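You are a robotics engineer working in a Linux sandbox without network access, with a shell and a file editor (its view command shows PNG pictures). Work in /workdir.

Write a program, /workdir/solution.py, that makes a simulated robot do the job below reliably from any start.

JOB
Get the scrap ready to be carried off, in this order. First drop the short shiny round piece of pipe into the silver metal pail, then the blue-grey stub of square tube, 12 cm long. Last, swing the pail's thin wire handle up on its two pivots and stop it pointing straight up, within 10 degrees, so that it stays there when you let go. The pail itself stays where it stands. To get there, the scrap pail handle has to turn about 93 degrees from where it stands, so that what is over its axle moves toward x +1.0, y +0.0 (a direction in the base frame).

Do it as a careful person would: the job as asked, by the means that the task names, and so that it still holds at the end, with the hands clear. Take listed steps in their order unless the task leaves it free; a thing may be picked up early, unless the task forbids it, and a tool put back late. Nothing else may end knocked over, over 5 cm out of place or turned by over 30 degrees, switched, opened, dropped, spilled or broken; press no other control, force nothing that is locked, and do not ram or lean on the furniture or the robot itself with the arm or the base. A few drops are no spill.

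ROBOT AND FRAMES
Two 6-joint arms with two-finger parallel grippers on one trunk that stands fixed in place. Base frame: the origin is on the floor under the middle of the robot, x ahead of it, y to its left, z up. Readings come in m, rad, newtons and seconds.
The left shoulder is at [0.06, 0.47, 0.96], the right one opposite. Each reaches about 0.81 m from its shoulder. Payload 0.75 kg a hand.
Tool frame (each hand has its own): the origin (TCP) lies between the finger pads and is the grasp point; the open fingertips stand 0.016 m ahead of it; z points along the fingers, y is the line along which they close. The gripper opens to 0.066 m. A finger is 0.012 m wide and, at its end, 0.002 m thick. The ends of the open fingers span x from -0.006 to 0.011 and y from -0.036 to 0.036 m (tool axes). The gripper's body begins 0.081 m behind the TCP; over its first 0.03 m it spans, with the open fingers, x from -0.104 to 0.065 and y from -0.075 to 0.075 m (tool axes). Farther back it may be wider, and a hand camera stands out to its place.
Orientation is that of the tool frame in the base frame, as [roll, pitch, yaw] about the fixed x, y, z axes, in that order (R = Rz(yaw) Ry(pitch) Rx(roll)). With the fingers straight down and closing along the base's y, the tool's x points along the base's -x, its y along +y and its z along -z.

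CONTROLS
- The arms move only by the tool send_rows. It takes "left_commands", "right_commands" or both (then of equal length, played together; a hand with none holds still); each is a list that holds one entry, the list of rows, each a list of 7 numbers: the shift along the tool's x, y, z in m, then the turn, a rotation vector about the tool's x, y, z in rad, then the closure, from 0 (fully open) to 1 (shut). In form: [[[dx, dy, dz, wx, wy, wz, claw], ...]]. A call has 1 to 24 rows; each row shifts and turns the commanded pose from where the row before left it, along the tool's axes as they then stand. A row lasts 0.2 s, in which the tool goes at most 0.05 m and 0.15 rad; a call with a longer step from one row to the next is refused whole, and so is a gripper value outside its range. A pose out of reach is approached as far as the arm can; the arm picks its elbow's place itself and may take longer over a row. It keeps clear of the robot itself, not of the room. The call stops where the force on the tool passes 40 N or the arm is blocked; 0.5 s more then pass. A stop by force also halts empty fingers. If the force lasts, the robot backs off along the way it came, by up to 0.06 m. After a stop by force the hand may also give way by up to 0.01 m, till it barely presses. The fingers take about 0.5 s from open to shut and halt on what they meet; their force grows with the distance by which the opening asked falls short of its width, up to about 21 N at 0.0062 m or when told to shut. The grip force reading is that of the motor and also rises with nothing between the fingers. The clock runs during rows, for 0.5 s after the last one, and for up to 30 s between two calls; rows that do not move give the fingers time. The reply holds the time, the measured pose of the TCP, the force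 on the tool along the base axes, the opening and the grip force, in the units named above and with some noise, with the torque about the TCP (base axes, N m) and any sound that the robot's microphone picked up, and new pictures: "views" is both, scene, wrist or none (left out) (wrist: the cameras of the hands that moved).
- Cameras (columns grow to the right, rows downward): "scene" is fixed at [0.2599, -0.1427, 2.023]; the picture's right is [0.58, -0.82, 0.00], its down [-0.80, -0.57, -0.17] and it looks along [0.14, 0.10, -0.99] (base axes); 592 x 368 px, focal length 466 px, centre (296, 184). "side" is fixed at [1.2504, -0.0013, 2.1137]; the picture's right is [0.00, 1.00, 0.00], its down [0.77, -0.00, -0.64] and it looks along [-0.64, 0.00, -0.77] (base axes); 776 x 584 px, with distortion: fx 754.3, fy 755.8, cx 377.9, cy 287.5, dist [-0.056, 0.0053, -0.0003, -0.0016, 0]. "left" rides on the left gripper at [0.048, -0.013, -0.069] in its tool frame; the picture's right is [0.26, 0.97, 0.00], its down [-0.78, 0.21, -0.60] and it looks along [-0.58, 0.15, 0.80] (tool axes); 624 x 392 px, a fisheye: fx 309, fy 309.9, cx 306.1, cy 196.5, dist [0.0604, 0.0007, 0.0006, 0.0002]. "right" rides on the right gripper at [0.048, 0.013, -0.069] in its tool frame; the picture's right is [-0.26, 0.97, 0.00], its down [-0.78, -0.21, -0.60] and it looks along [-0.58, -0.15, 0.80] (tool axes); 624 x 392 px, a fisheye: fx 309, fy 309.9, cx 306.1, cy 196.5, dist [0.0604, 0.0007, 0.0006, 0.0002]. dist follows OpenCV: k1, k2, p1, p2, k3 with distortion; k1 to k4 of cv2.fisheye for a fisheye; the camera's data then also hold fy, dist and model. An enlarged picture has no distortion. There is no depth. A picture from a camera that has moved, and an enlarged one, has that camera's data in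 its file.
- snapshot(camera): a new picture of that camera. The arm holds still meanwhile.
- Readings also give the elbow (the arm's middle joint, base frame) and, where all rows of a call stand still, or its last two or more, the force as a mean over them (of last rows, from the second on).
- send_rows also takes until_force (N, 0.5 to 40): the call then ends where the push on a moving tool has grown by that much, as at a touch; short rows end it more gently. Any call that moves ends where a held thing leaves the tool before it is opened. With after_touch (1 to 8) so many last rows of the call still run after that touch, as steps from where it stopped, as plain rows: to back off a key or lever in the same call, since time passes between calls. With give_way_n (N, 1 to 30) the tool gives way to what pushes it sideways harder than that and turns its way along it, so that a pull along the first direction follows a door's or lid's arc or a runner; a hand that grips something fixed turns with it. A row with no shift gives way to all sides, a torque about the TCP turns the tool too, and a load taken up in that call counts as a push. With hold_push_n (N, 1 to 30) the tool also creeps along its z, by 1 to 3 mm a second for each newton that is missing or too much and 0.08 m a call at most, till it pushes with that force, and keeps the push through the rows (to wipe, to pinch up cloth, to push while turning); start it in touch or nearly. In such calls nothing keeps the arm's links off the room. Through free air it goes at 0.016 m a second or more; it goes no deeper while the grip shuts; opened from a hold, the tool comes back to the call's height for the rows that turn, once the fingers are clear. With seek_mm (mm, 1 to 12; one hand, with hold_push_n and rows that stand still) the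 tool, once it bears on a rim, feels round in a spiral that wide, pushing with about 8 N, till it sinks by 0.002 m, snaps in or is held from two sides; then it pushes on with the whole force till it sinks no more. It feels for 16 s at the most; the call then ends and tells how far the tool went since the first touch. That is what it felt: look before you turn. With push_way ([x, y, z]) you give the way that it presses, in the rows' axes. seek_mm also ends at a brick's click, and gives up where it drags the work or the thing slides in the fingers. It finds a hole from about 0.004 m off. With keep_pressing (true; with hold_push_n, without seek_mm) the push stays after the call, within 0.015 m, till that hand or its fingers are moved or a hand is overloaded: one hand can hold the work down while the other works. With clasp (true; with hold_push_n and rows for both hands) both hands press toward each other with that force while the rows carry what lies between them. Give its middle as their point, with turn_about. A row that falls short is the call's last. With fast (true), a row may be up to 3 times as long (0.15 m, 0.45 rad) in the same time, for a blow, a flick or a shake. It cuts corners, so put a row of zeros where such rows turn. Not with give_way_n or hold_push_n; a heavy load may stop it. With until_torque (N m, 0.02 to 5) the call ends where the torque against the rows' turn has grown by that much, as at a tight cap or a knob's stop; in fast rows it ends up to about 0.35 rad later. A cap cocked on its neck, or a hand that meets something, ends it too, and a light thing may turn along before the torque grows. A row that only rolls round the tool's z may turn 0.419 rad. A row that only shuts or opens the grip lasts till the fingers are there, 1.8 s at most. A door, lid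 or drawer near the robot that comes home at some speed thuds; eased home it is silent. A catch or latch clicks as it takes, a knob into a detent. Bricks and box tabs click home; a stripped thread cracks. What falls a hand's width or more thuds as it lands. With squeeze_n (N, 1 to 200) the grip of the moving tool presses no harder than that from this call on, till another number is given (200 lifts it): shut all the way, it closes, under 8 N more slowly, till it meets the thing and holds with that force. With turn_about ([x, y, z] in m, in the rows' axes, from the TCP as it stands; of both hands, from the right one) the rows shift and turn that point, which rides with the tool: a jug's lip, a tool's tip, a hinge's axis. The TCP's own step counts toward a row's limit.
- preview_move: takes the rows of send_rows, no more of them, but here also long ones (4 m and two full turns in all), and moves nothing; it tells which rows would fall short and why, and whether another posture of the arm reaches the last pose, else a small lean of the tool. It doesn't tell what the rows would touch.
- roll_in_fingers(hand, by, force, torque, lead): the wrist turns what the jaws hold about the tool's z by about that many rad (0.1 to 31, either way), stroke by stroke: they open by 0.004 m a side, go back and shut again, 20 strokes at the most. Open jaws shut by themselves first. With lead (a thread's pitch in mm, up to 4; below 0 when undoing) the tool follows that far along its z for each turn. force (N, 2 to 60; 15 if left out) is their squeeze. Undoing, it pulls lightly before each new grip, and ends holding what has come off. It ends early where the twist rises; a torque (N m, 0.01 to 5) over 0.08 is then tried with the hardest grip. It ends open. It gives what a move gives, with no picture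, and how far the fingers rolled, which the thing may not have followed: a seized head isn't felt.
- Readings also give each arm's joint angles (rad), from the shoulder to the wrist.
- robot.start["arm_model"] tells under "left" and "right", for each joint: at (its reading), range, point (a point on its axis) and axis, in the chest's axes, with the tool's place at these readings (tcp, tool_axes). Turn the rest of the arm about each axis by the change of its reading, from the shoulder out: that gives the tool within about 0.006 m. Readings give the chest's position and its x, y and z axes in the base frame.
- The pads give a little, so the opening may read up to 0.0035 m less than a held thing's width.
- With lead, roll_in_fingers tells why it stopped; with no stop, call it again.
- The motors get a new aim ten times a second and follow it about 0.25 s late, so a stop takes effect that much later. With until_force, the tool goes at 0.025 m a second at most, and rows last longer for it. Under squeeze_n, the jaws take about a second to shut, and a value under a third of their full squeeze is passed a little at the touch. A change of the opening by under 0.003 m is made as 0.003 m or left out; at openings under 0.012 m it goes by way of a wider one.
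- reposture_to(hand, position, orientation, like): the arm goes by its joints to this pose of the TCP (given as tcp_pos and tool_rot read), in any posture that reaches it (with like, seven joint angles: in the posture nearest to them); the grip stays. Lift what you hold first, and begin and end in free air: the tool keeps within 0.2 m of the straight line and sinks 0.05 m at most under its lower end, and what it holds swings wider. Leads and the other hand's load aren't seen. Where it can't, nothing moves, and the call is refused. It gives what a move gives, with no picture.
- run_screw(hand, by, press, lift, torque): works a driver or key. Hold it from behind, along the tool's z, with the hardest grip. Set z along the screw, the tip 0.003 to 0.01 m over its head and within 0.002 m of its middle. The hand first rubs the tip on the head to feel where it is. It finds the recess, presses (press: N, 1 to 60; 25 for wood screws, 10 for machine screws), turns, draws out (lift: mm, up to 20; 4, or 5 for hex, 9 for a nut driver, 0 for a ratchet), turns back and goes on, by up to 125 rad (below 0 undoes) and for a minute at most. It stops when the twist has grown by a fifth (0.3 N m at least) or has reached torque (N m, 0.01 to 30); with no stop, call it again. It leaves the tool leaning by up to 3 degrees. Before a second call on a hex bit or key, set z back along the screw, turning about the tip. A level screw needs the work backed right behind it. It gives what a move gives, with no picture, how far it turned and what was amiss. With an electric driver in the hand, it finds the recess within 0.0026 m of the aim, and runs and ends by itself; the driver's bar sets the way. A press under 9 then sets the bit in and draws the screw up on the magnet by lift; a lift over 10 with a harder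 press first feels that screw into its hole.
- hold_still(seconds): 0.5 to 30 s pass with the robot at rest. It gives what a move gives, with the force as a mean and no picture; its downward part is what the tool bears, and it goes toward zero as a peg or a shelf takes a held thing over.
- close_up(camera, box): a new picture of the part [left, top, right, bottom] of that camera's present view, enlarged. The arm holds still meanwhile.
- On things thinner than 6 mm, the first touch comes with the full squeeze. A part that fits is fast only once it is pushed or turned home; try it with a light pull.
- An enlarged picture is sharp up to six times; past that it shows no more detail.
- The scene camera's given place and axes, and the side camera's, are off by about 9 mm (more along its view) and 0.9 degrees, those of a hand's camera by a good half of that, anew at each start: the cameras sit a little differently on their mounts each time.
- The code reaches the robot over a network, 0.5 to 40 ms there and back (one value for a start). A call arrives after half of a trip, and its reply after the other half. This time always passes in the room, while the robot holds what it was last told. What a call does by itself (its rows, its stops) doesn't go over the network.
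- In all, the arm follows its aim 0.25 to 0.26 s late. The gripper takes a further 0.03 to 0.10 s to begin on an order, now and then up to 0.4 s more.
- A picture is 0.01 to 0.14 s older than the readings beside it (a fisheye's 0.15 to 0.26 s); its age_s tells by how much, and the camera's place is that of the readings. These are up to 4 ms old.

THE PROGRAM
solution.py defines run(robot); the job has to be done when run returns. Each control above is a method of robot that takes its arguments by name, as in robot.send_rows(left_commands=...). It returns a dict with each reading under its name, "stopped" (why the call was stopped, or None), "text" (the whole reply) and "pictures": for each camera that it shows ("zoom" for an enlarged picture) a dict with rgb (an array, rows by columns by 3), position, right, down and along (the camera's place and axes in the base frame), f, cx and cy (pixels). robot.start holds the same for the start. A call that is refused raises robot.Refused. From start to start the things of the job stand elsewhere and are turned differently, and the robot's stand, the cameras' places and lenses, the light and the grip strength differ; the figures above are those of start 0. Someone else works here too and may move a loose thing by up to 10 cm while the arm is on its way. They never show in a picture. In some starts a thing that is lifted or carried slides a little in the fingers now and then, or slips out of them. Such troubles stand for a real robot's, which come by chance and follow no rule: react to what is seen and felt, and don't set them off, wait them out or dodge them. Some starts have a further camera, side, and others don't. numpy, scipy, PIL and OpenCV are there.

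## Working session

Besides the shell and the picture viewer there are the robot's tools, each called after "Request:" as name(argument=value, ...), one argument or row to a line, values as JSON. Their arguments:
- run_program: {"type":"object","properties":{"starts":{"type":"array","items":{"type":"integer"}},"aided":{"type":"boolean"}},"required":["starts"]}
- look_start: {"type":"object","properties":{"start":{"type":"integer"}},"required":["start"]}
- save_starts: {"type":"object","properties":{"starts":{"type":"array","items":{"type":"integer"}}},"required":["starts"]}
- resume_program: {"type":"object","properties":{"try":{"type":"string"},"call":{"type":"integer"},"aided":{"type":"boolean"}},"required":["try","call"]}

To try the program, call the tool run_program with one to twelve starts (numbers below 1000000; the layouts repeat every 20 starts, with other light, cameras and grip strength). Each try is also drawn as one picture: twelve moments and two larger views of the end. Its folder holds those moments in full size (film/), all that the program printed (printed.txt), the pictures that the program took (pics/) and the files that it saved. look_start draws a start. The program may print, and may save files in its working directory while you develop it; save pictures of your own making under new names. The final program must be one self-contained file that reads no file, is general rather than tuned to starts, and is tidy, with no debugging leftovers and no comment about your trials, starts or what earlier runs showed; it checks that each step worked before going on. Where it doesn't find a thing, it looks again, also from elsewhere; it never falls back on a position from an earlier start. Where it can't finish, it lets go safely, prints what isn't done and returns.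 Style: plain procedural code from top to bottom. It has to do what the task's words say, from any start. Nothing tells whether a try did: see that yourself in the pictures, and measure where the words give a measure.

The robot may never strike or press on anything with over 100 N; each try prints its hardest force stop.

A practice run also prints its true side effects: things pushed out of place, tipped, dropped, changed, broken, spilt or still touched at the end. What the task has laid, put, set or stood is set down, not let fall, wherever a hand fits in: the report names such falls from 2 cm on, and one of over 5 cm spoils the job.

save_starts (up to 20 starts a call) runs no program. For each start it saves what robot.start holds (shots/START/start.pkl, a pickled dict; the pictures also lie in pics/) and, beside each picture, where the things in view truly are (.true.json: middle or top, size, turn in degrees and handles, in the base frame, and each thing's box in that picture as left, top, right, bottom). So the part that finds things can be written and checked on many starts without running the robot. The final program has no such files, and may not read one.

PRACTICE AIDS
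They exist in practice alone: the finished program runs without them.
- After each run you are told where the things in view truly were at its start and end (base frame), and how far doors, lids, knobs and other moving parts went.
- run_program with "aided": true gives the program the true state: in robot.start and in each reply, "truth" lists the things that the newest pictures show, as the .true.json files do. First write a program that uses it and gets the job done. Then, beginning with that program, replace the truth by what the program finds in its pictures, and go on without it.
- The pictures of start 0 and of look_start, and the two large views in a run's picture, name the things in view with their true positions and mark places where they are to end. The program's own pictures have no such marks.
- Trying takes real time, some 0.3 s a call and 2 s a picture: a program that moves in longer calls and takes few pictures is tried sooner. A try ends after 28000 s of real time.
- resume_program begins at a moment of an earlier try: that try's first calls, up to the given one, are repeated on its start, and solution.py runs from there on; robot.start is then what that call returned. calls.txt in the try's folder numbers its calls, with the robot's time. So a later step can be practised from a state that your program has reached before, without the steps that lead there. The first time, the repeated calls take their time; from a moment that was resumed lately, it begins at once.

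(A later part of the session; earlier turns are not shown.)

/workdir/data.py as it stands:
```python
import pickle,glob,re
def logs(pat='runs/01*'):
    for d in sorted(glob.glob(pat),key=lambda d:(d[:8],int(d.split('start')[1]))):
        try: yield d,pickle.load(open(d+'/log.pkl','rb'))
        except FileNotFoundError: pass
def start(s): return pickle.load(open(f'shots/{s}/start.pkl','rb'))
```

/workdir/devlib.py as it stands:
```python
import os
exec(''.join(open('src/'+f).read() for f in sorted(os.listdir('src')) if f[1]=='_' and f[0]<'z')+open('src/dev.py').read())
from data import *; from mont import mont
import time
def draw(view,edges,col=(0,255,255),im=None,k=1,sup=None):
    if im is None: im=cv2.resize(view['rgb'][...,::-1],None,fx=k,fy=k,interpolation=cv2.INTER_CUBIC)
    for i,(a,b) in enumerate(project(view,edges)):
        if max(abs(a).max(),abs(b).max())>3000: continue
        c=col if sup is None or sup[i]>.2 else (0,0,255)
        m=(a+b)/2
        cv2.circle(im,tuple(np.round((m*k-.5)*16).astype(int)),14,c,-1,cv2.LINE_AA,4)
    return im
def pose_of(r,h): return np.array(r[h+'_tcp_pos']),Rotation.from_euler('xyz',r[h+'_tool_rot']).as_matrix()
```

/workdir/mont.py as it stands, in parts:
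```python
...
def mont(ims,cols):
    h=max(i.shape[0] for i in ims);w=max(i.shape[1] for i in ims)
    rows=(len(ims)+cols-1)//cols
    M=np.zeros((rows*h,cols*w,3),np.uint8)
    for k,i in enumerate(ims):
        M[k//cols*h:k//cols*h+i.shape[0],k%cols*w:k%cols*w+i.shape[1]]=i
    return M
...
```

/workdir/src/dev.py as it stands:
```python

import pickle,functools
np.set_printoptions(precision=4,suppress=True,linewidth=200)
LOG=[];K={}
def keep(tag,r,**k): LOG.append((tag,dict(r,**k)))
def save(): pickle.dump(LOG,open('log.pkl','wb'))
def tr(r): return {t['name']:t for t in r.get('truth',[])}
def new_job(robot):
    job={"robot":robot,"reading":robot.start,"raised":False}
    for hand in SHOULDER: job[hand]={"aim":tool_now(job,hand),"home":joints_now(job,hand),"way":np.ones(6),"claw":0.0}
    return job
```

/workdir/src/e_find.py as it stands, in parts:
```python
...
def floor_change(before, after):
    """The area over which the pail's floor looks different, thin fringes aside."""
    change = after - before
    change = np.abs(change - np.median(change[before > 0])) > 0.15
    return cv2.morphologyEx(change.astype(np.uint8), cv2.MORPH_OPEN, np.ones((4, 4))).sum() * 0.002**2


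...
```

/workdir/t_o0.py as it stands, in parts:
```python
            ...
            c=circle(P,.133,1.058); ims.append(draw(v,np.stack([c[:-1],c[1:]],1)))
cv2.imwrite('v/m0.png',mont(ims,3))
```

View /workdir/runs/013_start102/film.png

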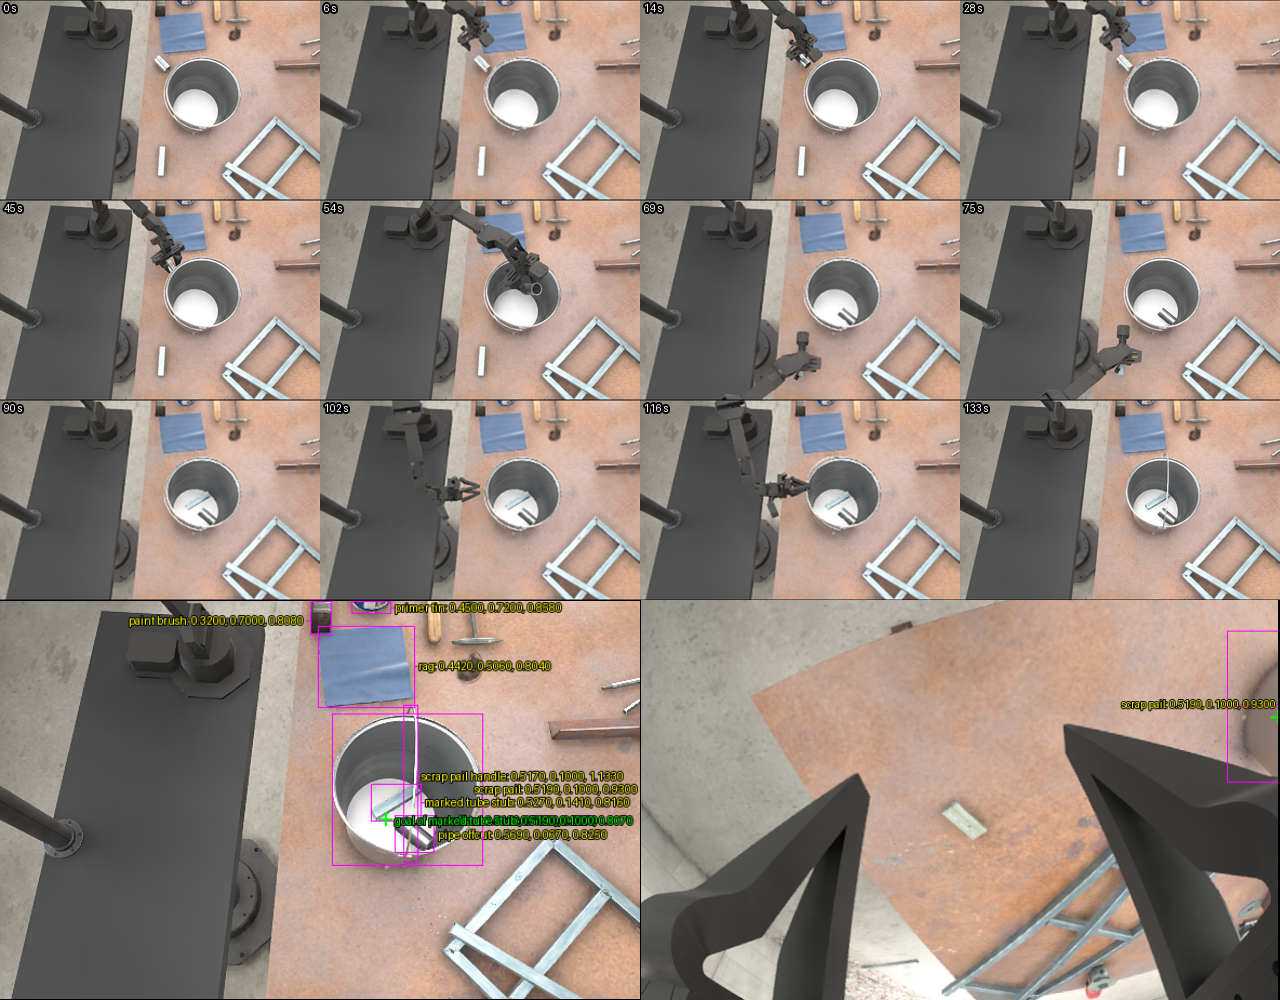

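```bash
cd /workdir; ls runs/013_start102; du -sh runs; cat runs/013_start102/calls.txt | cut -c1-200 | head -70
```

```text
calls.txt
film
film.png
log.pkl
pics
printed.txt
solution.py
969M	runs
1 0.2 s snapshot
2 0.3 s close_up
3 0.5 s snapshot
4 5.8 s send_rows
5 8.0 s send_rows
6 10.4 s send_rows
7 12.1 s send_rows
8 13.6 s send_rows
9 13.6 s snapshot
10 15.2 s send_rows
11 16.1 s send_rows
12 18.0 s send_rows
13 22.8 s send_rows
14 22.9 s close_up
15 23.0 s snapshot
16 28.3 s send_rows
17 30.5 s send_rows
18 36.5 s send_rows
19 37.2 s send_rows
20 39.4 s send_rows
21 41.9 s send_rows
22 43.6 s send_rows
23 45.1 s send_rows
24 45.1 s snapshot
25 50.9 s send_rows
26 54.1 s send_rows
27 54.1 s snapshot
28 55.6 s send_rows
29 57.3 s send_rows
30 62.1 s send_rows
31 62.1 s close_up
32 62.2 s close_up
33 62.4 s snapshot
34 67.1 s send_rows
35 69.1 s send_rows
36 71.2 s send_rows
37 73.1 s send_rows
38 74.7 s send_rows
39 74.7 s snapshot
40 80.3 s send_rows
41 81.0 s send_rows
42 81.0 s snapshot
43 82.5 s send_rows
44 84.2 s send_rows
45 89.7 s send_rows
46 90.4 s send_rows
47 90.4 s close_up
48 90.6 s snapshot
49 96.2 s send_rows
50 96.9 s send_rows
51 100.2 s send_rows
52 102.2 s send_rows
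53 104.0 s send_rows
54 109.8 s send_rows
55 110.9 s send_rows
56 112.6 s send_rows
57 114.3 s send_rows
58 115.6 s send_rows
59 117.9 s send_rows
60 119.0 s send_rows
61 123.2 s send_rows
62 123.2 s close_up
63 125.3 s send_rows
64 127.6 s send_rows
65 133.1 s send_rows
66 133.1 s close_up
```

Request:
run_program(
  starts=[104,105,106,107,108,109,110,111,112,113,114,115],
)

```text
start 104: the program ran to its end; ended at 108 s after 53 calls; force stops 0; side effects: none; picture: runs/014_start104/film.png
truly, at the start (base frame, m): pipe offcut middle [0.393, 0.156, 0.821], turned 96.0 degrees; scrap pail middle [0.52, -0.05, 0.93], turned -90.0 degrees; marked tube stub middle [0.38, -0.29, 0.812], turned -90.0 degrees; scrap pail handle middle [0.427, -0.05, 1.035], turned to 93.0 degrees (shut 93.0, open -93.0); lid middle [0.45, 0.57, 0.919], turned -90.0 degrees; paint brush middle [0.32, 0.55, 0.808], turned -88.0 degrees; primer tin middle [0.45, 0.57, 0.858], turned -90.0 degrees; rag middle [0.442, 0.356, 0.804], its own corners [[0.317, 0.447, 0.802], [0.353, 0.231, 0.804], [0.568, 0.269, 0.803], [0.534, 0.479, 0.803]], 100% lying open
truly, at the end (base frame, m): pipe offcut middle [0.541, -0.105, 0.825], turned 132.0 degrees; scrap pail middle [0.519, -0.05, 0.93], turned -90.0 degrees; marked tube stub middle [0.514, -0.059, 0.816], turned -138.0 degrees; scrap pail handle middle [0.518, -0.05, 1.133], turned to 1.0 degrees (shut 93.0, open -93.0); lid middle [0.45, 0.57, 0.919], turned -90.0 degrees; paint brush middle [0.32, 0.55, 0.808], turned -88.0 degrees; primer tin middle [0.45, 0.57, 0.858], turned -90.0 degrees; rag middle [0.442, 0.356, 0.804], its own corners [[0.317, 0.447, 0.802], [0.353, 0.231, 0.804], [0.568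, 0.269, 0.803], [0.534, 0.479, 0.803]], 100% lying open
truly, parts that move: scrap pail handle turns from 93 (shut) to -93 (open) degrees: 93 at the start, 1 to 93 on the way, 1 at the end
    pipe far 0.59 [376 136 821] 97
    pipe close 0.59 [391 155 815] 93
    pipe close 0.56 [391 156 816] 93
    left shut 0.0409 t 12 F [-7.2, 7.0, 4.0]
    floor 3140 mm2
done: drop the pipe into the pail
    tube stub far 0.60 [ 371 -314  812] 91 | 0.44 [ 684 -386  812] 139
    tube stub close 0.59 [ 384 -284  812] 87
    tube stub close 0.60 [ 381 -285  811] 87
    right shut 0.0241 t 46 F [-12.2, -7.3, 3.0]
    floor 4116 mm2
done: drop the tube stub into the pail
    tips [252.8  -8.9  16.8] min 0.54
    tips [188.4  -6.3  11.9] min 0.39
    tips [158.4  -0.3  14.4] min 0.41
    tips [142.4  -5.1  14.6] min 0.38
    right shut 0.0038 t 84 F [-3.0, -9.7, 2.8]
    yaw 5
    right shut 0.0018 t 93 F [-4.4, -13.0, -0.7]
    angle 1.4 0.70
    angle 1.0 0.69
done: stand the handle upright
    Fmax 29

start 105: the program ran to its end; ended at 99 s after 50 calls; force stops 0; side effects: none; picture: runs/014_start105/film.png
truly, at the start (base frame, m): pipe offcut middle [0.317, 0.198, 0.821], turned 100.0 degrees; scrap pail middle [0.52, 0.05, 0.93], turned -90.0 degrees; marked tube stub middle [0.38, -0.19, 0.812], turned -90.0 degrees; scrap pail handle middle [0.427, 0.05, 1.035], turned to 93.0 degrees (shut 93.0, open -93.0); lid middle [0.45, 0.67, 0.919], turned -90.0 degrees; rag middle [0.442, 0.456, 0.804], its own corners [[0.317, 0.547, 0.802], [0.353, 0.331, 0.804], [0.568, 0.369, 0.803], [0.534, 0.579, 0.803]], 100% lying open; paint brush middle [0.32, 0.65, 0.808], turned -88.0 degrees; primer tin middle [0.45, 0.67, 0.858], turned -90.0 degrees
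truly, at the end (base frame, m): pipe offcut middle [0.557, 0.005, 0.825], turned 144.0 degrees; scrap pail middle [0.521, 0.05, 0.93], turned -90.0 degrees; marked tube stub middle [0.491, 0.08, 0.816], turned 26.0 degrees; scrap pail handle middle [0.519, 0.05, 1.133], turned to 1.1 degrees (shut 93.0, open -93.0); rag middle [0.442, 0.456, 0.804], its own corners [[0.317, 0.547, 0.802], [0.353, 0.331, 0.804], [0.568, 0.369, 0.803], [0.534, 0.579, 0.803]], 100% lying open; paint brush middle [0.32, 0.65, 0.808], turned -88.0 degrees; primer tin middle [0.45, 0.67, 0.858], turned -90.0 degrees
truly, parts that move: scrap pail handle turns from 93 (shut) to -93 (open) degrees: 93 at the start, 1.1 to 93 on the way, 1.1 at the end
    pipe far 0.59 [335 200 821] 98
    pipe close 0.57 [317 202 818] 97
    pipe close 0.56 [316 199 819] 97
    left shut 0.0393 t 11 F [-4.7, 7.0, 2.8]
    floor 3744 mm2
done: drop the pipe into the pail
    tube stub far 0.62 [ 396 -197  812] 90
    tube stub close 0.59 [ 377 -181  816] 88
    tube stub close 0.63 [ 377 -185  813] 88
    right shut 0.0243 t 38 F [-7.5, -6.9, 2.5]
    floor 8168 mm2
done: drop the tube stub into the pail
    tips [218.9   3.7   7.4] min 0.56
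    tips [185.4  -0.4  14.5] min 0.59
    tips [161.8   1.5  13.8] min 0.59
    tips [141.4   2.6  14.2] min 0.55
    left shut 0.0040 t 74 F [-2.4, 3.9, 0.2]
    yaw -10
    left shut 0.0017 t 83 F [-4.4, 13.7, 0.6]
    angle 3.4 0.54
    angle 0.6 0.64
done: stand the handle upright
    Fmax 28

start 106: the program ran to its end; ended at 102 s after 50 calls; force stops 0; side effects: none; picture: runs/014_start106/film.png
truly, at the start (base frame, m): pipe offcut middle [0.268, 0.226, 0.821], turned -6.0 degrees; scrap pail middle [0.47, 0.0, 0.93], turned -90.0 degrees; marked tube stub middle [0.33, -0.24, 0.812], turned -90.0 degrees; scrap pail handle middle [0.377, 0.0, 1.035], turned to 93.0 degrees (shut 93.0, open -93.0); lid middle [0.4, 0.62, 0.919], turned -90.0 degrees; primer tin middle [0.4, 0.62, 0.858], turned -90.0 degrees; rag middle [0.392, 0.406, 0.804], its own corners [[0.267, 0.497, 0.802], [0.303, 0.281, 0.804], [0.518, 0.319, 0.803], [0.484, 0.529, 0.803]], 100% lying open; paint brush middle [0.27, 0.6, 0.808], turned -88.0 degrees; wire brush middle [0.56, 0.6, 0.82], turned -87.0 degrees
truly, at the end (base frame, m): pipe offcut middle [0.478, -0.061, 0.825], turned -26.0 degrees; scrap pail middle [0.471, 0.001, 0.93], turned -90.0 degrees; marked tube stub middle [0.488, 0.033, 0.816], turned -112.0 degrees; scrap pail handle middle [0.472, 0.001, 1.133], turned to -0.5 degrees (shut 93.0, open -93.0); lid middle [0.4, 0.62, 0.919], turned -90.0 degrees; primer tin middle [0.4, 0.62, 0.858], turned -90.0 degrees; paint brush middle [0.27, 0.6, 0.808], turned -88.0 degrees; rag middle [0.392, 0.406, 0.804], its own corners [[0.267, 0.497, 0.802], [0.303, 0.281, 0.804], [0.518, 0.319, 0.803], [0.484, 0.529, 0.803]], 100%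 lying open; wire brush middle [0.56, 0.6, 0.82], turned -87.0 degrees
truly, parts that move: scrap pail handle turns from 93 (shut) to -93 (open) degrees: 93 at the start, -0.5 to 93 on the way, -0.5 at the end
    pipe far 0.50 [286 240 821] -5
    pipe close 0.50 [269 221 820] -8
    pipe close 0.45 [268 222 820] -8
    left shut 0.0413 t 11 F [-0.8, 0.3, 9.4]
    floor 4268 mm2
done: drop the pipe into the pail
    tube stub far 0.60 [ 347 -225  812] 91 | 0.41 [ 759 -394  812] 137
    tube stub close 0.59 [ 338 -228  811] 85
    tube stub close 0.60 [ 333 -229  812] 85
    right shut 0.0245 t 41 F [-9.1, -9.4, 1.5]
    floor 6880 mm2
done: drop the tube stub into the pail
    tips [214.3 -14.3  13.2] min 0.55
    tips [186.4  -0.7  13. ] min 0.43
    tips [159.2   2.1  11. ] min 0.42
    tips [141.3  -1.5  12. ] min 0.40
    right shut 0.0039 t 78 F [0.7, 9.9, -0.2]
    yaw 20
    right shut 0.0020 t 87 F [-2.2, -12.3, 1.3]
    angle -1.0 0.82
    angle -0.2 0.89
done: stand the handle upright
    Fmax 28

start 107: the program ran to its end; ended at 133 s after 65 calls; force stops 0; side effects: none; picture: runs/014_start107/film.png
truly, at the start (base frame, m): pipe offcut middle [0.398, 0.178, 0.821], turned 167.0 degrees; scrap pail middle [0.57, -0.05, 0.93], turned -90.0 degrees; marked tube stub middle [0.43, -0.29, 0.812], turned -90.0 degrees; scrap pail handle middle [0.477, -0.05, 1.035], turned to 93.0 degrees (shut 93.0, open -93.0); lid middle [0.5, 0.57, 0.919], turned -90.0 degrees; paint brush middle [0.37, 0.55, 0.808], turned -88.0 degrees; primer tin middle [0.5, 0.57, 0.858], turned -90.0 degrees; rag middle [0.492, 0.356, 0.804], its own corners [[0.367, 0.447, 0.802], [0.403, 0.231, 0.804], [0.618, 0.269, 0.803], [0.584, 0.479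, 0.803]], 100% lying open
truly, at the end (base frame, m): pipe offcut middle [0.504, -0.011, 0.842], turned -40.0 degrees; scrap pail middle [0.57, -0.048, 0.93], turned -90.0 degrees; marked tube stub middle [0.551, -0.027, 0.816], turned -127.0 degrees; scrap pail handle middle [0.572, -0.048, 1.133], turned to -1.0 degrees (shut 93.0, open -93.0); lid middle [0.5, 0.57, 0.919], turned -90.0 degrees; paint brush middle [0.37, 0.55, 0.808], turned -88.0 degrees; primer tin middle [0.5, 0.57, 0.858], turned -90.0 degrees; rag middle [0.492, 0.356, 0.804], its own corners [[0.367, 0.447, 0.802], [0.403, 0.231, 0.804], [0.618, 0.269, 0.803], [0.584, 0.479, 0.803]], 100% lying open
truly, parts that move: scrap pail handle turns from 93 (shut) to -93 (open) degrees: 93 at the start, -1 to 93 on the way, -1 at the end
    pipe far 0.48 [395 180 821] 169
    pipe close 0.51 [392 185 817] 169
    pipe close 0.50 [397 188 819] 170
    left shut 0.0390 t 11 F [-8.6, 7.8, 2.1]
    floor 2612 mm2
done: drop the pipe into the pail
    tube stub far 0.62 [ 426 -292  812] 90 | 0.39 [ 758 -318  812] 153
    tube stub close 0.59 [ 434 -289  810] 91
    tube stub close 0.57 [ 432 -287  811] 91
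    right shut 0.0244 t 38 F [-4.8, -2.8, 4.5]
    floor 356 mm2
    tube stub far 0.36 [ 735 -367  812] 137 | 0.32 [ 733 -298  812] 50
    tube stub far 0.16 [555 309 812] 21
    tube stub far 0.11 [380 459 812] 143
    tube stub far 0.18 [513 259 812] 10
    tube stub far 0.39 [ 757 -318  812] 153 | 0.36 [ 735 -366  812] 137
    tube stub far 0.24 [314 -68 812] 91
    tube stub far 0.25 [ 766 -365  812] 140
    tube stub far 0.39 [ 757 -318  812] 153 | 0.35 [ 735 -366  812] 137
    tube stub far 0.21 [ 756 -292  812] 48
    tube stub far 0.39 [ 758 -318  812] 153 | 0.34 [ 735 -367  812] 137
    tube stub far 0.06 [ 273 -516  812] 10
    tube stub far 0.38 [ 757 -318  812] 153 | 0.37 [ 735 -366  812] 137
done: drop the tube stub into the pail
    tips [233.5 -28.6  10.6] min 0.54
    tips [187.3  -1.4  13. ] min 0.54
    tips [160.4   0.1  13.7] min 0.58
    tips [141.8   0.4  14. ] min 0.56
    right shut 0.0039 t 108 F [-4.0, -9.7, 1.0]
    yaw 25
    right shut 0.0021 t 118 F [-4.8, -12.8, 1.8]
    angle -0.6 0.62
    angle -3.4 0.70
done: stand the handle upright
    Fmax 30

start 108: the program ran to its end; ended at 116 s after 55 calls; force stops 0; side effects: none; picture: runs/014_start108/film.png
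truly, at the start (base frame, m): pipe offcut middle [0.455, 0.22, 0.821], turned -17.0 degrees; scrap pail middle [0.47, 0.0, 0.93], turned -90.0 degrees; marked tube stub middle [0.33, -0.24, 0.812], turned -90.0 degrees; scrap pail handle middle [0.377, 0.0, 1.035], turned to 93.0 degrees (shut 93.0, open -93.0); lid middle [0.4, 0.62, 0.919], turned -90.0 degrees; primer tin middle [0.4, 0.62, 0.858], turned -90.0 degrees; rag middle [0.392, 0.406, 0.804], its own corners [[0.267, 0.497, 0.802], [0.303, 0.281, 0.804], [0.518, 0.319, 0.803], [0.484, 0.529, 0.803]], 100% lying open; paint brush middle [0.27, 0.6, 0.808], turned -88.0 degrees; wire brush middle [0.56, 0.6, 0.82], turned -87.0 degrees
truly, at the end (base frame, m): pipe offcut middle [0.421, 0.042, 0.825], turned -101.0 degrees; scrap pail middle [0.467, 0.001, 0.93], turned -88.0 degrees; marked tube stub middle [0.523, -0.005, 0.816], turned -110.0 degrees; scrap pail handle middle [0.467, 0.001, 1.133], turned to -0.3 degrees (shut 93.0, open -93.0); lid middle [0.4, 0.62, 0.919], turned -90.0 degrees; primer tin middle [0.4, 0.62, 0.858], turned -90.0 degrees; paint brush middle [0.27, 0.6, 0.808], turned -88.0 degrees; rag middle [0.392, 0.406, 0.804], its own corners [[0.267, 0.497, 0.802], [0.303, 0.281, 0.804], [0.518, 0.319, 0.803], [0.484, 0.529, 0.803]], 100% lying open; wire brush middle [0.56, 0.6, 0.82], turned -87.0 degrees
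truly, parts that move: scrap pail handle turns from 93 (shut) to -93 (open) degrees: 93 at the start, -0.3 to 93 on the way, -0.3 at the end
    pipe far 0.59 [457 207 821] 162
    pipe close 0.55 [455 220 817] -15
    pipe close 0.41 [442 163 821] -22
    pipe close 0.53 [440 164 819] -22
    pipe close 0.57 [443 172 817] 160
    pipe close 0.54 [448 171 818] 160
    left shut 0.0412 t 25 F [-4.7, 3.4, 3.7]
    floor 3500 mm2
done: drop the pipe into the pail
    tube stub far 0.60 [ 327 -251  812] 89 | 0.45 [ 636 -332  812] 138
    tube stub close 0.59 [ 327 -257  802] 94
    tube stub close 0.55 [ 328 -251  805] 95
    right shut 0.0241 t 54 F [-8.9, -7.8, 2.3]
    floor 8296 mm2
done: drop the tube stub into the pail
    tips [249.5  -8.7  -3.8] min 0.58
    tips [185.2  -3.1  14.4] min 0.51
    tips [160.1  -3.2  15.6] min 0.51
    tips [139.2  -0.1  14.5] min 0.56
    right shut 0.0041 t 92 F [-2.8, -10.7, 0.2]
    yaw 15
    right shut 0.0023 t 101 F [-2.1, -6.4, -0.1]
    angle -2.2 0.57
    angle -1.8 0.58
done: stand the handle upright
    Fmax 28

start 109: the program ran to its end; ended at 103 s after 53 calls; force stops 0; side effects: none; picture: runs/014_start109/film.png
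truly, at the start (base frame, m): pipe offcut middle [0.522, 0.267, 0.821], turned 40.0 degrees; scrap pail middle [0.52, 0.05, 0.93], turned -90.0 degrees; marked tube stub middle [0.38, -0.19, 0.812], turned -90.0 degrees; scrap pail handle middle [0.427, 0.05, 1.035], turned to 93.0 degrees (shut 93.0, open -93.0); lid middle [0.45, 0.67, 0.919], turned -90.0 degrees; rag middle [0.442, 0.456, 0.804], its own corners [[0.317, 0.547, 0.802], [0.353, 0.331, 0.804], [0.568, 0.369, 0.803], [0.534, 0.579, 0.803]], 100% lying open; paint brush middle [0.32, 0.65, 0.808], turned -88.0 degrees; primer tin middle [0.45, 0.67, 0.858], turned -90.0 degrees
truly, at the end (base frame, m): pipe offcut middle [0.554, 0.002, 0.825], turned 145.0 degrees; scrap pail middle [0.521, 0.049, 0.93], turned -89.0 degrees; marked tube stub middle [0.558, 0.111, 0.863], turned -119.0 degrees; scrap pail handle middle [0.52, 0.049, 1.133], turned to 0.1 degrees (shut 93.0, open -93.0); lid middle [0.45, 0.67, 0.919], turned -90.0 degrees; rag middle [0.442, 0.456, 0.804], its own corners [[0.317, 0.547, 0.802], [0.353, 0.331, 0.804], [0.568, 0.369, 0.803], [0.534, 0.579, 0.803]], 100% lying open; paint brush middle [0.32, 0.65, 0.808], turned -88.0 degrees; primer tin middle [0.45, 0.67, 0.858], turned -90.0 degrees
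truly, parts that move: scrap pail handle turns from 93 (shut) to -93 (open) degrees: 93 at the start, 0.1 to 93 on the way, 0.1 at the end
    pipe far 0.57 [519 256 821] 41
    pipe close 0.58 [517 271 817] 39
    pipe close 0.56 [518 269 818] 39
    left shut 0.0416 t 13 F [10.5, -1.7, 9.2]
    floor 3556 mm2
done: drop the pipe into the pail
    tube stub far 0.60 [ 384 -205  812] 91 | 0.38 [ 695 -276  812] 139
    tube stub close 0.60 [ 381 -181  814] 86
    tube stub close 0.60 [ 378 -185  813] 86
    right shut 0.0243 t 43 F [-10.1, -9.6, 2.6]
    floor 7508 mm2
done: drop the tube stub into the pail
    tips [235.9   0.9   5.2] min 0.54
    tips [184.    1.2  16.2] min 0.62
    tips [159.3   3.8  15.3] min 0.58
    tips [141.1   0.7  16.2] min 0.56
    left shut 0.0041 t 80 F [-3.0, 10.4, 2.0]
    yaw -10
    left shut 0.0019 t 88 F [-2.8, 6.9, 1.6]
    angle 0.6 0.74
    angle -1.0 0.85
done: stand the handle upright
    Fmax 29

start 110: the program ran to its end; ended at 103 s after 51 calls; force stops 0; side effects: none; picture: runs/014_start110/film.png
truly, at the start (base frame, m): pipe offcut middle [0.398, 0.237, 0.821], turned -24.0 degrees; scrap pail middle [0.47, 0.0, 0.93], turned -90.0 degrees; marked tube stub middle [0.33, -0.24, 0.812], turned -90.0 degrees; scrap pail handle middle [0.377, 0.0, 1.035], turned to 93.0 degrees (shut 93.0, open -93.0); lid middle [0.4, 0.62, 0.919], turned -90.0 degrees; primer tin middle [0.4, 0.62, 0.858], turned -90.0 degrees; rag middle [0.392, 0.406, 0.804], its own corners [[0.267, 0.497, 0.802], [0.303, 0.281, 0.804], [0.518, 0.319, 0.803], [0.484, 0.529, 0.803]], 100% lying open; paint brush middle [0.27, 0.6, 0.808], turned -88.0 degrees; wire brush middle [0.56, 0.6, 0.82], turned -87.0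 degrees
truly, at the end (base frame, m): pipe offcut middle [0.485, -0.058, 0.825], turned -31.0 degrees; scrap pail middle [0.471, 0.0, 0.93], turned -90.0 degrees; marked tube stub middle [0.487, 0.035, 0.816], turned -112.0 degrees; scrap pail handle middle [0.469, 0.0, 1.133], turned to 1.6 degrees (shut 93.0, open -93.0); lid middle [0.4, 0.62, 0.919], turned -90.0 degrees; primer tin middle [0.4, 0.62, 0.858], turned -90.0 degrees; paint brush middle [0.27, 0.6, 0.808], turned -88.0 degrees; rag middle [0.392, 0.406, 0.804], its own corners [[0.267, 0.497, 0.802], [0.303, 0.281, 0.804], [0.518, 0.319, 0.803], [0.484, 0.529, 0.803]], 100% lying open; wire brush middle [0.56, 0.6, 0.82], turned -87.0 degrees
truly, parts that move: scrap pail handle turns from 93 (shut) to -93 (open) degrees: 93 at the start, 1.6 to 93 on the way, 1.6 at the end
    pipe far 0.58 [419 260 821] 156
    pipe close 0.49 [401 234 820] 155
    pipe close 0.52 [401 232 821] 155
    left shut 0.0412 t 10 F [-2.7, 1.7, 4.9]
    floor 3764 mm2
done: drop the pipe into the pail
    tube stub far 0.61 [ 348 -219  812] 90 | 0.45 [ 659 -299  812] 138
    tube stub close 0.60 [ 327 -229  814] 90
    tube stub close 0.59 [ 327 -230  813] 89
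    right shut 0.0241 t 41 F [-9.9, -9.1, 0.7]
    floor 5312 mm2
done: drop the tube stub into the pail
    tips [227.4  20.9  19.6] min 0.56
    tips [185.1  -1.5  12.7] min 0.59
    tips [159.9  -3.7  17.3] min 0.60
    tips [140.4  -0.2  12.7] min 0.55
    right shut 0.0039 t 77 F [-0.7, -7.2, 1.2]
    yaw 15
    right shut 0.0017 t 86 F [-2.5, -3.6, 1.0]
    angle 0.2 0.68
    angle -0.2 0.69
done: stand the handle upright
    Fmax 29

start 111: the program ran to its end; ended at 108 s after 53 calls; force stops 0; side effects: none; picture: runs/014_start111/film.png
truly, at the start (base frame, m): pipe offcut middle [0.403, 0.148, 0.821], turned -132.0 degrees; scrap pail middle [0.52, -0.05, 0.93], turned -90.0 degrees; marked tube stub middle [0.38, -0.29, 0.812], turned -90.0 degrees; scrap pail handle middle [0.427, -0.05, 1.035], turned to 93.0 degrees (shut 93.0, open -93.0); lid middle [0.45, 0.57, 0.919], turned -90.0 degrees; paint brush middle [0.32, 0.55, 0.808], turned -88.0 degrees; primer tin middle [0.45, 0.57, 0.858], turned -90.0 degrees; rag middle [0.442, 0.356, 0.804], its own corners [[0.317, 0.447, 0.802], [0.353, 0.231, 0.804], [0.568, 0.269, 0.803], [0.534, 0.479, 0.803]], 100% lying open
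truly, at the end (base frame, m): pipe offcut middle [0.518, -0.07, 0.842], turned 45.0 degrees; scrap pail middle [0.519, -0.05, 0.93], turned -89.0 degrees; marked tube stub middle [0.582, -0.013, 0.863], turned 43.0 degrees; scrap pail handle middle [0.516, -0.05, 1.133], turned to 1.7 degrees (shut 93.0, open -93.0); lid middle [0.45, 0.57, 0.919], turned -90.0 degrees; paint brush middle [0.32, 0.55, 0.808], turned -88.0 degrees; primer tin middle [0.45, 0.57, 0.858], turned -90.0 degrees; rag middle [0.442, 0.356, 0.804], its own corners [[0.317, 0.447, 0.802], [0.353, 0.231, 0.804], [0.568, 0.269, 0.803], [0.534, 0.479, 0.803]], 100% lying open
truly, parts that move: scrap pail handle turns from 93 (shut) to -93 (open) degrees: 93 at the start, 1.7 to 93 on the way, 1.7 at the end
    pipe far 0.60 [401 147 821] 49
    pipe close 0.61 [394 158 814] 39
    pipe close 0.59 [398 154 815] 40
    left shut 0.0414 t 14 F [-2.9, 1.5, 5.6]
    floor 2464 mm2
done: drop the pipe into the pail
    tube stub far 0.61 [ 382 -296  812] 91 | 0.44 [ 694 -371  812] 139
    tube stub close 0.58 [ 381 -282  811] 89
    tube stub close 0.62 [ 379 -285  813] 88
    right shut 0.0241 t 44 F [3.2, 0.1, 5.5]
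    floor 3932 mm2
done: drop the tube stub into the pail
    tips [242.8  11.9  17.7] min 0.57
    tips [186.4  -4.   10.4] min 0.57
    tips [159.6  -1.8  12.2] min 0.59
    tips [141.2  -1.6  12. ] min 0.58
    right shut 0.0040 t 83 F [-3.2, -6.8, 0.2]
    yaw 5
    right shut 0.0022 t 92 F [-3.7, -9.8, 0.8]
    angle 0.2 0.67
    angle -1.0 0.74
done: stand the handle upright
    Fmax 28

start 112: the program ran to its end; ended at 104 s after 53 calls; force stops 0; side effects: none; picture: runs/014_start112/film.png
truly, at the start (base frame, m): pipe offcut middle [0.437, 0.223, 0.821], turned 81.0 degrees; scrap pail middle [0.47, 0.0, 0.93], turned -90.0 degrees; marked tube stub middle [0.33, -0.24, 0.812], turned -90.0 degrees; scrap pail handle middle [0.377, 0.0, 1.035], turned to 93.0 degrees (shut 93.0, open -93.0); lid middle [0.4, 0.62, 0.919], turned -90.0 degrees; primer tin middle [0.4, 0.62, 0.858], turned -90.0 degrees; rag middle [0.392, 0.406, 0.804], its own corners [[0.267, 0.497, 0.802], [0.303, 0.281, 0.804], [0.518, 0.319, 0.803], [0.484, 0.529, 0.803]], 100% lying open; paint brush middle [0.27, 0.6, 0.808], turned -88.0 degrees; wire brush middle [0.56, 0.6, 0.82], turned -87.0 degrees
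truly, at the end (base frame, m): pipe offcut middle [0.47, -0.01, 0.842], turned 173.0 degrees; scrap pail middle [0.469, 0.0, 0.93], turned -90.0 degrees; marked tube stub middle [0.5, 0.028, 0.861], turned -128.0 degrees; scrap pail handle middle [0.472, 0.0, 1.133], turned to -1.6 degrees (shut 93.0, open -93.0); lid middle [0.4, 0.62, 0.919], turned -90.0 degrees; primer tin middle [0.4, 0.62, 0.858], turned -90.0 degrees; rag middle [0.392, 0.406, 0.804], its own corners [[0.267, 0.497, 0.802], [0.303, 0.281, 0.804], [0.518, 0.319, 0.803], [0.484, 0.529, 0.803]], 100% lying open; paint brush middle [0.27, 0.6, 0.808], turned -88.0 degrees; wire brush middle [0.56, 0.6, 0.82], turned -87.0 degrees
truly, parts that move: scrap pail handle turns from 93 (shut) to -93 (open) degrees: 93 at the start, -1.6 to 93 on the way, -1.6 at the end
    pipe far 0.63 [455 226 821] 81
    pipe close 0.59 [441 221 823] 82
    pipe close 0.57 [440 223 823] 82
    left shut 0.0418 t 13 F [-3.2, 1.7, 7.0]
    floor 2580 mm2
done: drop the pipe into the pail
    tube stub far 0.59 [ 347 -241  812] 90 | 0.41 [ 685 -275  812] 152
    tube stub close 0.61 [ 334 -241  808] 90
    tube stub close 0.64 [ 332 -240  810] 89
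    right shut 0.0243 t 42 F [-6.7, -6.8, 4.5]
    floor 4576 mm2
done: drop the tube stub into the pail
    tips [223.6 -15.4   8.1] min 0.49
    tips [184.7  -0.3  12.2] min 0.59
    tips [159.3  -1.3  14.2] min 0.63
    tips [140.7  -1.5  16.7] min 0.62
    right shut 0.0042 t 81 F [-1.0, 1.2, 0.5]
    yaw 15
    right shut 0.0027 t 89 F [-0.1, 0.6, -0.3]
    angle -1.8 0.80
    angle -3.4 0.85
done: stand the handle upright
    Fmax 26

start 113: the program ran to its end; ended at 111 s after 53 calls; force stops 0; side effects: none; picture: runs/014_start113/film.png
truly, at the start (base frame, m): pipe offcut middle [0.377, 0.124, 0.821], turned 4.0 degrees; scrap pail middle [0.57, -0.05, 0.93], turned -90.0 degrees; marked tube stub middle [0.43, -0.29, 0.812], turned -90.0 degrees; scrap pail handle middle [0.477, -0.05, 1.035], turned to 93.0 degrees (shut 93.0, open -93.0); lid middle [0.5, 0.57, 0.919], turned -90.0 degrees; paint brush middle [0.37, 0.55, 0.808], turned -88.0 degrees; primer tin middle [0.5, 0.57, 0.858], turned -90.0 degrees; rag middle [0.492, 0.356, 0.804], its own corners [[0.367, 0.447, 0.802], [0.403, 0.231, 0.804], [0.618, 0.269, 0.803], [0.584, 0.479, 0.803]], 100% lying open
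truly, at the end (base frame, m): pipe offcut middle [0.565, -0.064, 0.825], turned -52.0 degrees; scrap pail middle [0.569, -0.05, 0.93], turned -89.0 degrees; marked tube stub middle [0.638, -0.029, 0.864], turned -144.0 degrees; scrap pail handle middle [0.567, -0.05, 1.133], turned to 1.5 degrees (shut 93.0, open -93.0); lid middle [0.5, 0.57, 0.919], turned -90.0 degrees; paint brush middle [0.37, 0.55, 0.808], turned -88.0 degrees; primer tin middle [0.5, 0.57, 0.858], turned -90.0 degrees; rag middle [0.492, 0.356, 0.804], its own corners [[0.367, 0.447, 0.802], [0.403, 0.231, 0.804], [0.618, 0.269, 0.803], [0.584, 0.479, 0.803]], 100% lying open
truly, parts that move: scrap pail handle turns from 93 (shut) to -93 (open) degrees: 93 at the start, 1.5 to 93 on the way, 1.5 at the end
    pipe far 0.56 [377 132 821] 5
    pipe close 0.53 [386 121 820] 9
    pipe close 0.48 [380  49 820] 49
    pipe close 0.59 [369  39 822] 53
    pipe close 0.53 [367  39 821] 53
    left shut 0.0417 t 19 F [3.5, -7.6, 8.4]
    floor 5752 mm2
done: drop the pipe into the pail
    tube stub far 0.61 [ 431 -288  812] 89 | 0.44 [ 745 -367  812] 138
    tube stub close 0.59 [ 427 -282  814] 88
    tube stub close 0.61 [ 427 -286  813] 88
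    right shut 0.0246 t 49 F [-3.9, -3.7, 5.5]
    floor 6236 mm2
done: drop the tube stub into the pail
    tips [251.4  29.9  19.7] min 0.53
    tips [186.3  -2.4   7.5] min 0.49
    tips [160.   -4.5  14.5] min 0.49
    tips [139.6  -1.1  15.1] min 0.48
    right shut 0.0039 t 87 F [-3.0, -8.3, 1.8]
    yaw 15
    right shut 0.0027 t 96 F [-6.2, -12.5, -0.1]
    angle 1.0 0.75
    angle 0.2 0.83
done: stand the handle upright
    Fmax 31

start 114: the program ran to its end; ended at 106 s after 53 calls; force stops 0; side effects: none; picture: runs/014_start114/film.png
truly, at the start (base frame, m): pipe offcut middle [0.535, 0.247, 0.821], turned 106.0 degrees; scrap pail middle [0.57, 0.05, 0.93], turned -90.0 degrees; marked tube stub middle [0.43, -0.19, 0.812], turned -90.0 degrees; scrap pail handle middle [0.477, 0.05, 1.035], turned to 93.0 degrees (shut 93.0, open -93.0); lid middle [0.5, 0.67, 0.919], turned -90.0 degrees; paint brush middle [0.37, 0.65, 0.808], turned -88.0 degrees; rag middle [0.492, 0.456, 0.804], its own corners [[0.367, 0.547, 0.802], [0.403, 0.331, 0.804], [0.618, 0.369, 0.803], [0.584, 0.579, 0.803]], 100% lying open; primer tin middle [0.5, 0.67, 0.858], turned -90.0 degrees
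truly, at the end (base frame, m): pipe offcut middle [0.567, 0.097, 0.825], turned 119.0 degrees; scrap pail middle [0.571, 0.049, 0.93], turned -90.0 degrees; marked tube stub middle [0.601, 0.044, 0.816], turned -129.0 degrees; scrap pail handle middle [0.57, 0.049, 1.133], turned to 0.1 degrees (shut 93.0, open -93.0); lid middle [0.5, 0.67, 0.919], turned -90.0 degrees; paint brush middle [0.37, 0.65, 0.808], turned -88.0 degrees; rag middle [0.492, 0.456, 0.804], its own corners [[0.367, 0.547, 0.802], [0.403, 0.331, 0.804], [0.618, 0.369, 0.803], [0.584, 0.579, 0.803]], 100% lying open; primer tin middle [0.5, 0.67, 0.858], turned -90.0 degrees
truly, parts that move: scrap pail handle turns from 93 (shut) to -93 (open) degrees: 93 at the start, 0.1 to 93 on the way, 0.1 at the end
    pipe far 0.48 [524 243 821] 107
    pipe close 0.61 [532 246 821] 106
    pipe close 0.59 [534 246 821] 106
    left shut 0.0414 t 14 F [1.9, 0.8, 6.4]
    floor 3432 mm2
done: drop the pipe into the pail
    tube stub far 0.61 [ 418 -199  812] 90 | 0.42 [ 729 -275  812] 138
    tube stub close 0.62 [ 439 -192  806] 90
    tube stub close 0.59 [ 434 -189  808] 90
    right shut 0.0244 t 44 F [-11.4, -10.1, 1.9]
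    floor 8744 mm2
done: drop the tube stub into the pail
    tips [252.7 -16.1   9.2] min 0.53
    tips [183.4   5.3  10.5] min 0.58
    tips [158.7   5.   14.7] min 0.56
    tips [139.4   1.7  15.2] min 0.58
    left shut 0.0040 t 82 F [-5.5, 12.0, 2.2]
    yaw -20
    left shut 0.0021 t 91 F [-6.8, 14.7, 0.6]
    angle 1.0 0.63
    angle -0.2 0.66
done: stand the handle upright
    Fmax 28

start 115: the program ran to its end; ended at 102 s after 52 calls; force stops 0; side effects: none; picture: runs/014_start115/film.png
truly, at the start (base frame, m): pipe offcut middle [0.346, 0.294, 0.821], turned -13.0 degrees; scrap pail middle [0.47, 0.1, 0.93], turned -90.0 degrees; marked tube stub middle [0.33, -0.14, 0.812], turned -90.0 degrees; scrap pail handle middle [0.377, 0.1, 1.035], turned to 93.0 degrees (shut 93.0, open -93.0); lid middle [0.4, 0.72, 0.919], turned -90.0 degrees; rag middle [0.392, 0.506, 0.804], its own corners [[0.267, 0.597, 0.802], [0.303, 0.381, 0.804], [0.518, 0.419, 0.803], [0.484, 0.629, 0.803]], 100% lying open; primer tin middle [0.4, 0.72, 0.858], turned -90.0 degrees; paint brush middle [0.27, 0.7, 0.808], turned -88.0 degrees; flat tube offcut middle [0.543, -0.546, 0.805], turned -155.0 degrees
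truly, at the end (base frame, m): pipe offcut middle [0.516, 0.082, 0.825], turned -43.0 degrees; scrap pail middle [0.47, 0.1, 0.93], turned -90.0 degrees; marked tube stub middle [0.477, 0.15, 0.816], turned -26.0 degrees; scrap pail handle middle [0.468, 0.1, 1.133], turned to 1.4 degrees (shut 93.0, open -93.0); lid middle [0.4, 0.72, 0.919], turned -90.0 degrees; rag middle [0.392, 0.506, 0.804], its own corners [[0.267, 0.597, 0.802], [0.303, 0.381, 0.804], [0.518, 0.419, 0.803], [0.484, 0.629, 0.803]], 100% lying open; primer tin middle [0.4, 0.72, 0.858], turned -90.0 degrees; paint brush middle [0.27, 0.7, 0.808], turned -88.0 degrees; flat tube offcut middle [0.543, -0.546, 0.805], turned -155.0 degrees
truly, parts that move: scrap pail handle turns from 93 (shut) to -93 (open) degrees: 93 at the start, 1.4 to 93 on the way, 1.4 at the end
    pipe far 0.63 [372 291 821] 168 | 0.30 [ 656 -205  821] 134
    pipe close 0.62 [352 294 822] -10
    pipe close 0.62 [350 295 822] -10
    left shut 0.0416 t 12 F [-9.1, 3.6, 2.6]
    floor 4560 mm2
done: drop the pipe into the pail
    tube stub far 0.59 [ 362 -152  812] 91 | 0.37 [ 679 -225  812] 138
    tube stub close 0.60 [ 334 -128  813] 89
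    tube stub close 0.62 [ 330 -130  813] 88
    right shut 0.0244 t 41 F [-6.3, -9.8, 2.8]
    floor 3348 mm2
done: drop the tube stub into the pail
    tips [204.3  26.   15.8] min 0.58
    tips [186.5   4.4  16.1] min 0.61
    tips [159.6  -2.6  15. ] min 0.60
    tips [139.7  -0.2  14.3] min 0.57
    left shut 0.0040 t 78 F [-0.1, -8.2, -0.4]
    yaw -0
    left shut 0.0024 t 87 F [-1.4, 14.1, -0.4]
    angle -0.2 0.74
    angle -0.6 0.83
done: stand the handle upright
    Fmax 28
```

```bash
cd /workdir; df -h /workdir | tail -1; du -sh runs/013_start102/*
```

```text
/dev/vda        252G  3.2G   78G   4% /
4.0K	runs/013_start102/calls.txt
3.4M	runs/013_start102/film
1.6M	runs/013_start102/film.png
17M	runs/013_start102/log.pkl
12M	runs/013_start102/pics
4.0K	runs/013_start102/printed.txt
48K	runs/013_start102/solution.py
```

```bash
cd /workdir && cat > t_f0.py <<'E'
from devlib import *
ims=[]
for d,L in logs(os.sys.argv[1]):
    F=[r for t,r in L if t=='floor']
    a,b=F[-1]['a'],F[-1]['b']
    g=lambda x:np.clip(np.exp(x)-15,0,255).astype(np.uint8)
    im=cv2.resize(cv2.cvtColor(np.hstack([g(F[0]['a']),g(a),g(b)]),cv2.COLOR_GRAY2BGR),None,fx=1.5,fy=1.5)
    cv2.putText(im,d[14:]+' %.0f'%(floor_change(a,b)*1e6),(2,14),0,.5,(0,255,255),1); ims.append(im)
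cv2.imwrite('v/m0.png',mont(ims,3))
E
sed -i "s/f\[0\]<'z'/f[0]<'z'/" devlib.py; python t_f0.py 'runs/01[34]*'; ls runs/014_start107/pics | head -40
```

```text
000_left.json
000_left.png
000_right.json
000_right.png
000_scene.json
000_scene.png
000_side.json
000_side.png
001_scene.json
001_scene.png
002_zoom.json
002_zoom.png
003_scene.json
003_scene.png
004_left.json
004_left.png
005_left.json
005_left.png
011_scene.json
011_scene.png
013_scene.json
013_scene.png
018_zoom.json
018_zoom.png
019_zoom.json
019_zoom.png
020_scene.json
020_scene.png
021_right.json
021_right.png
023_right.json
023_right.png
028_scene.json
028_scene.png
032_scene.json
032_scene.png
038_zoom.json
038_zoom.png
039_scene.json
039_scene.png
```

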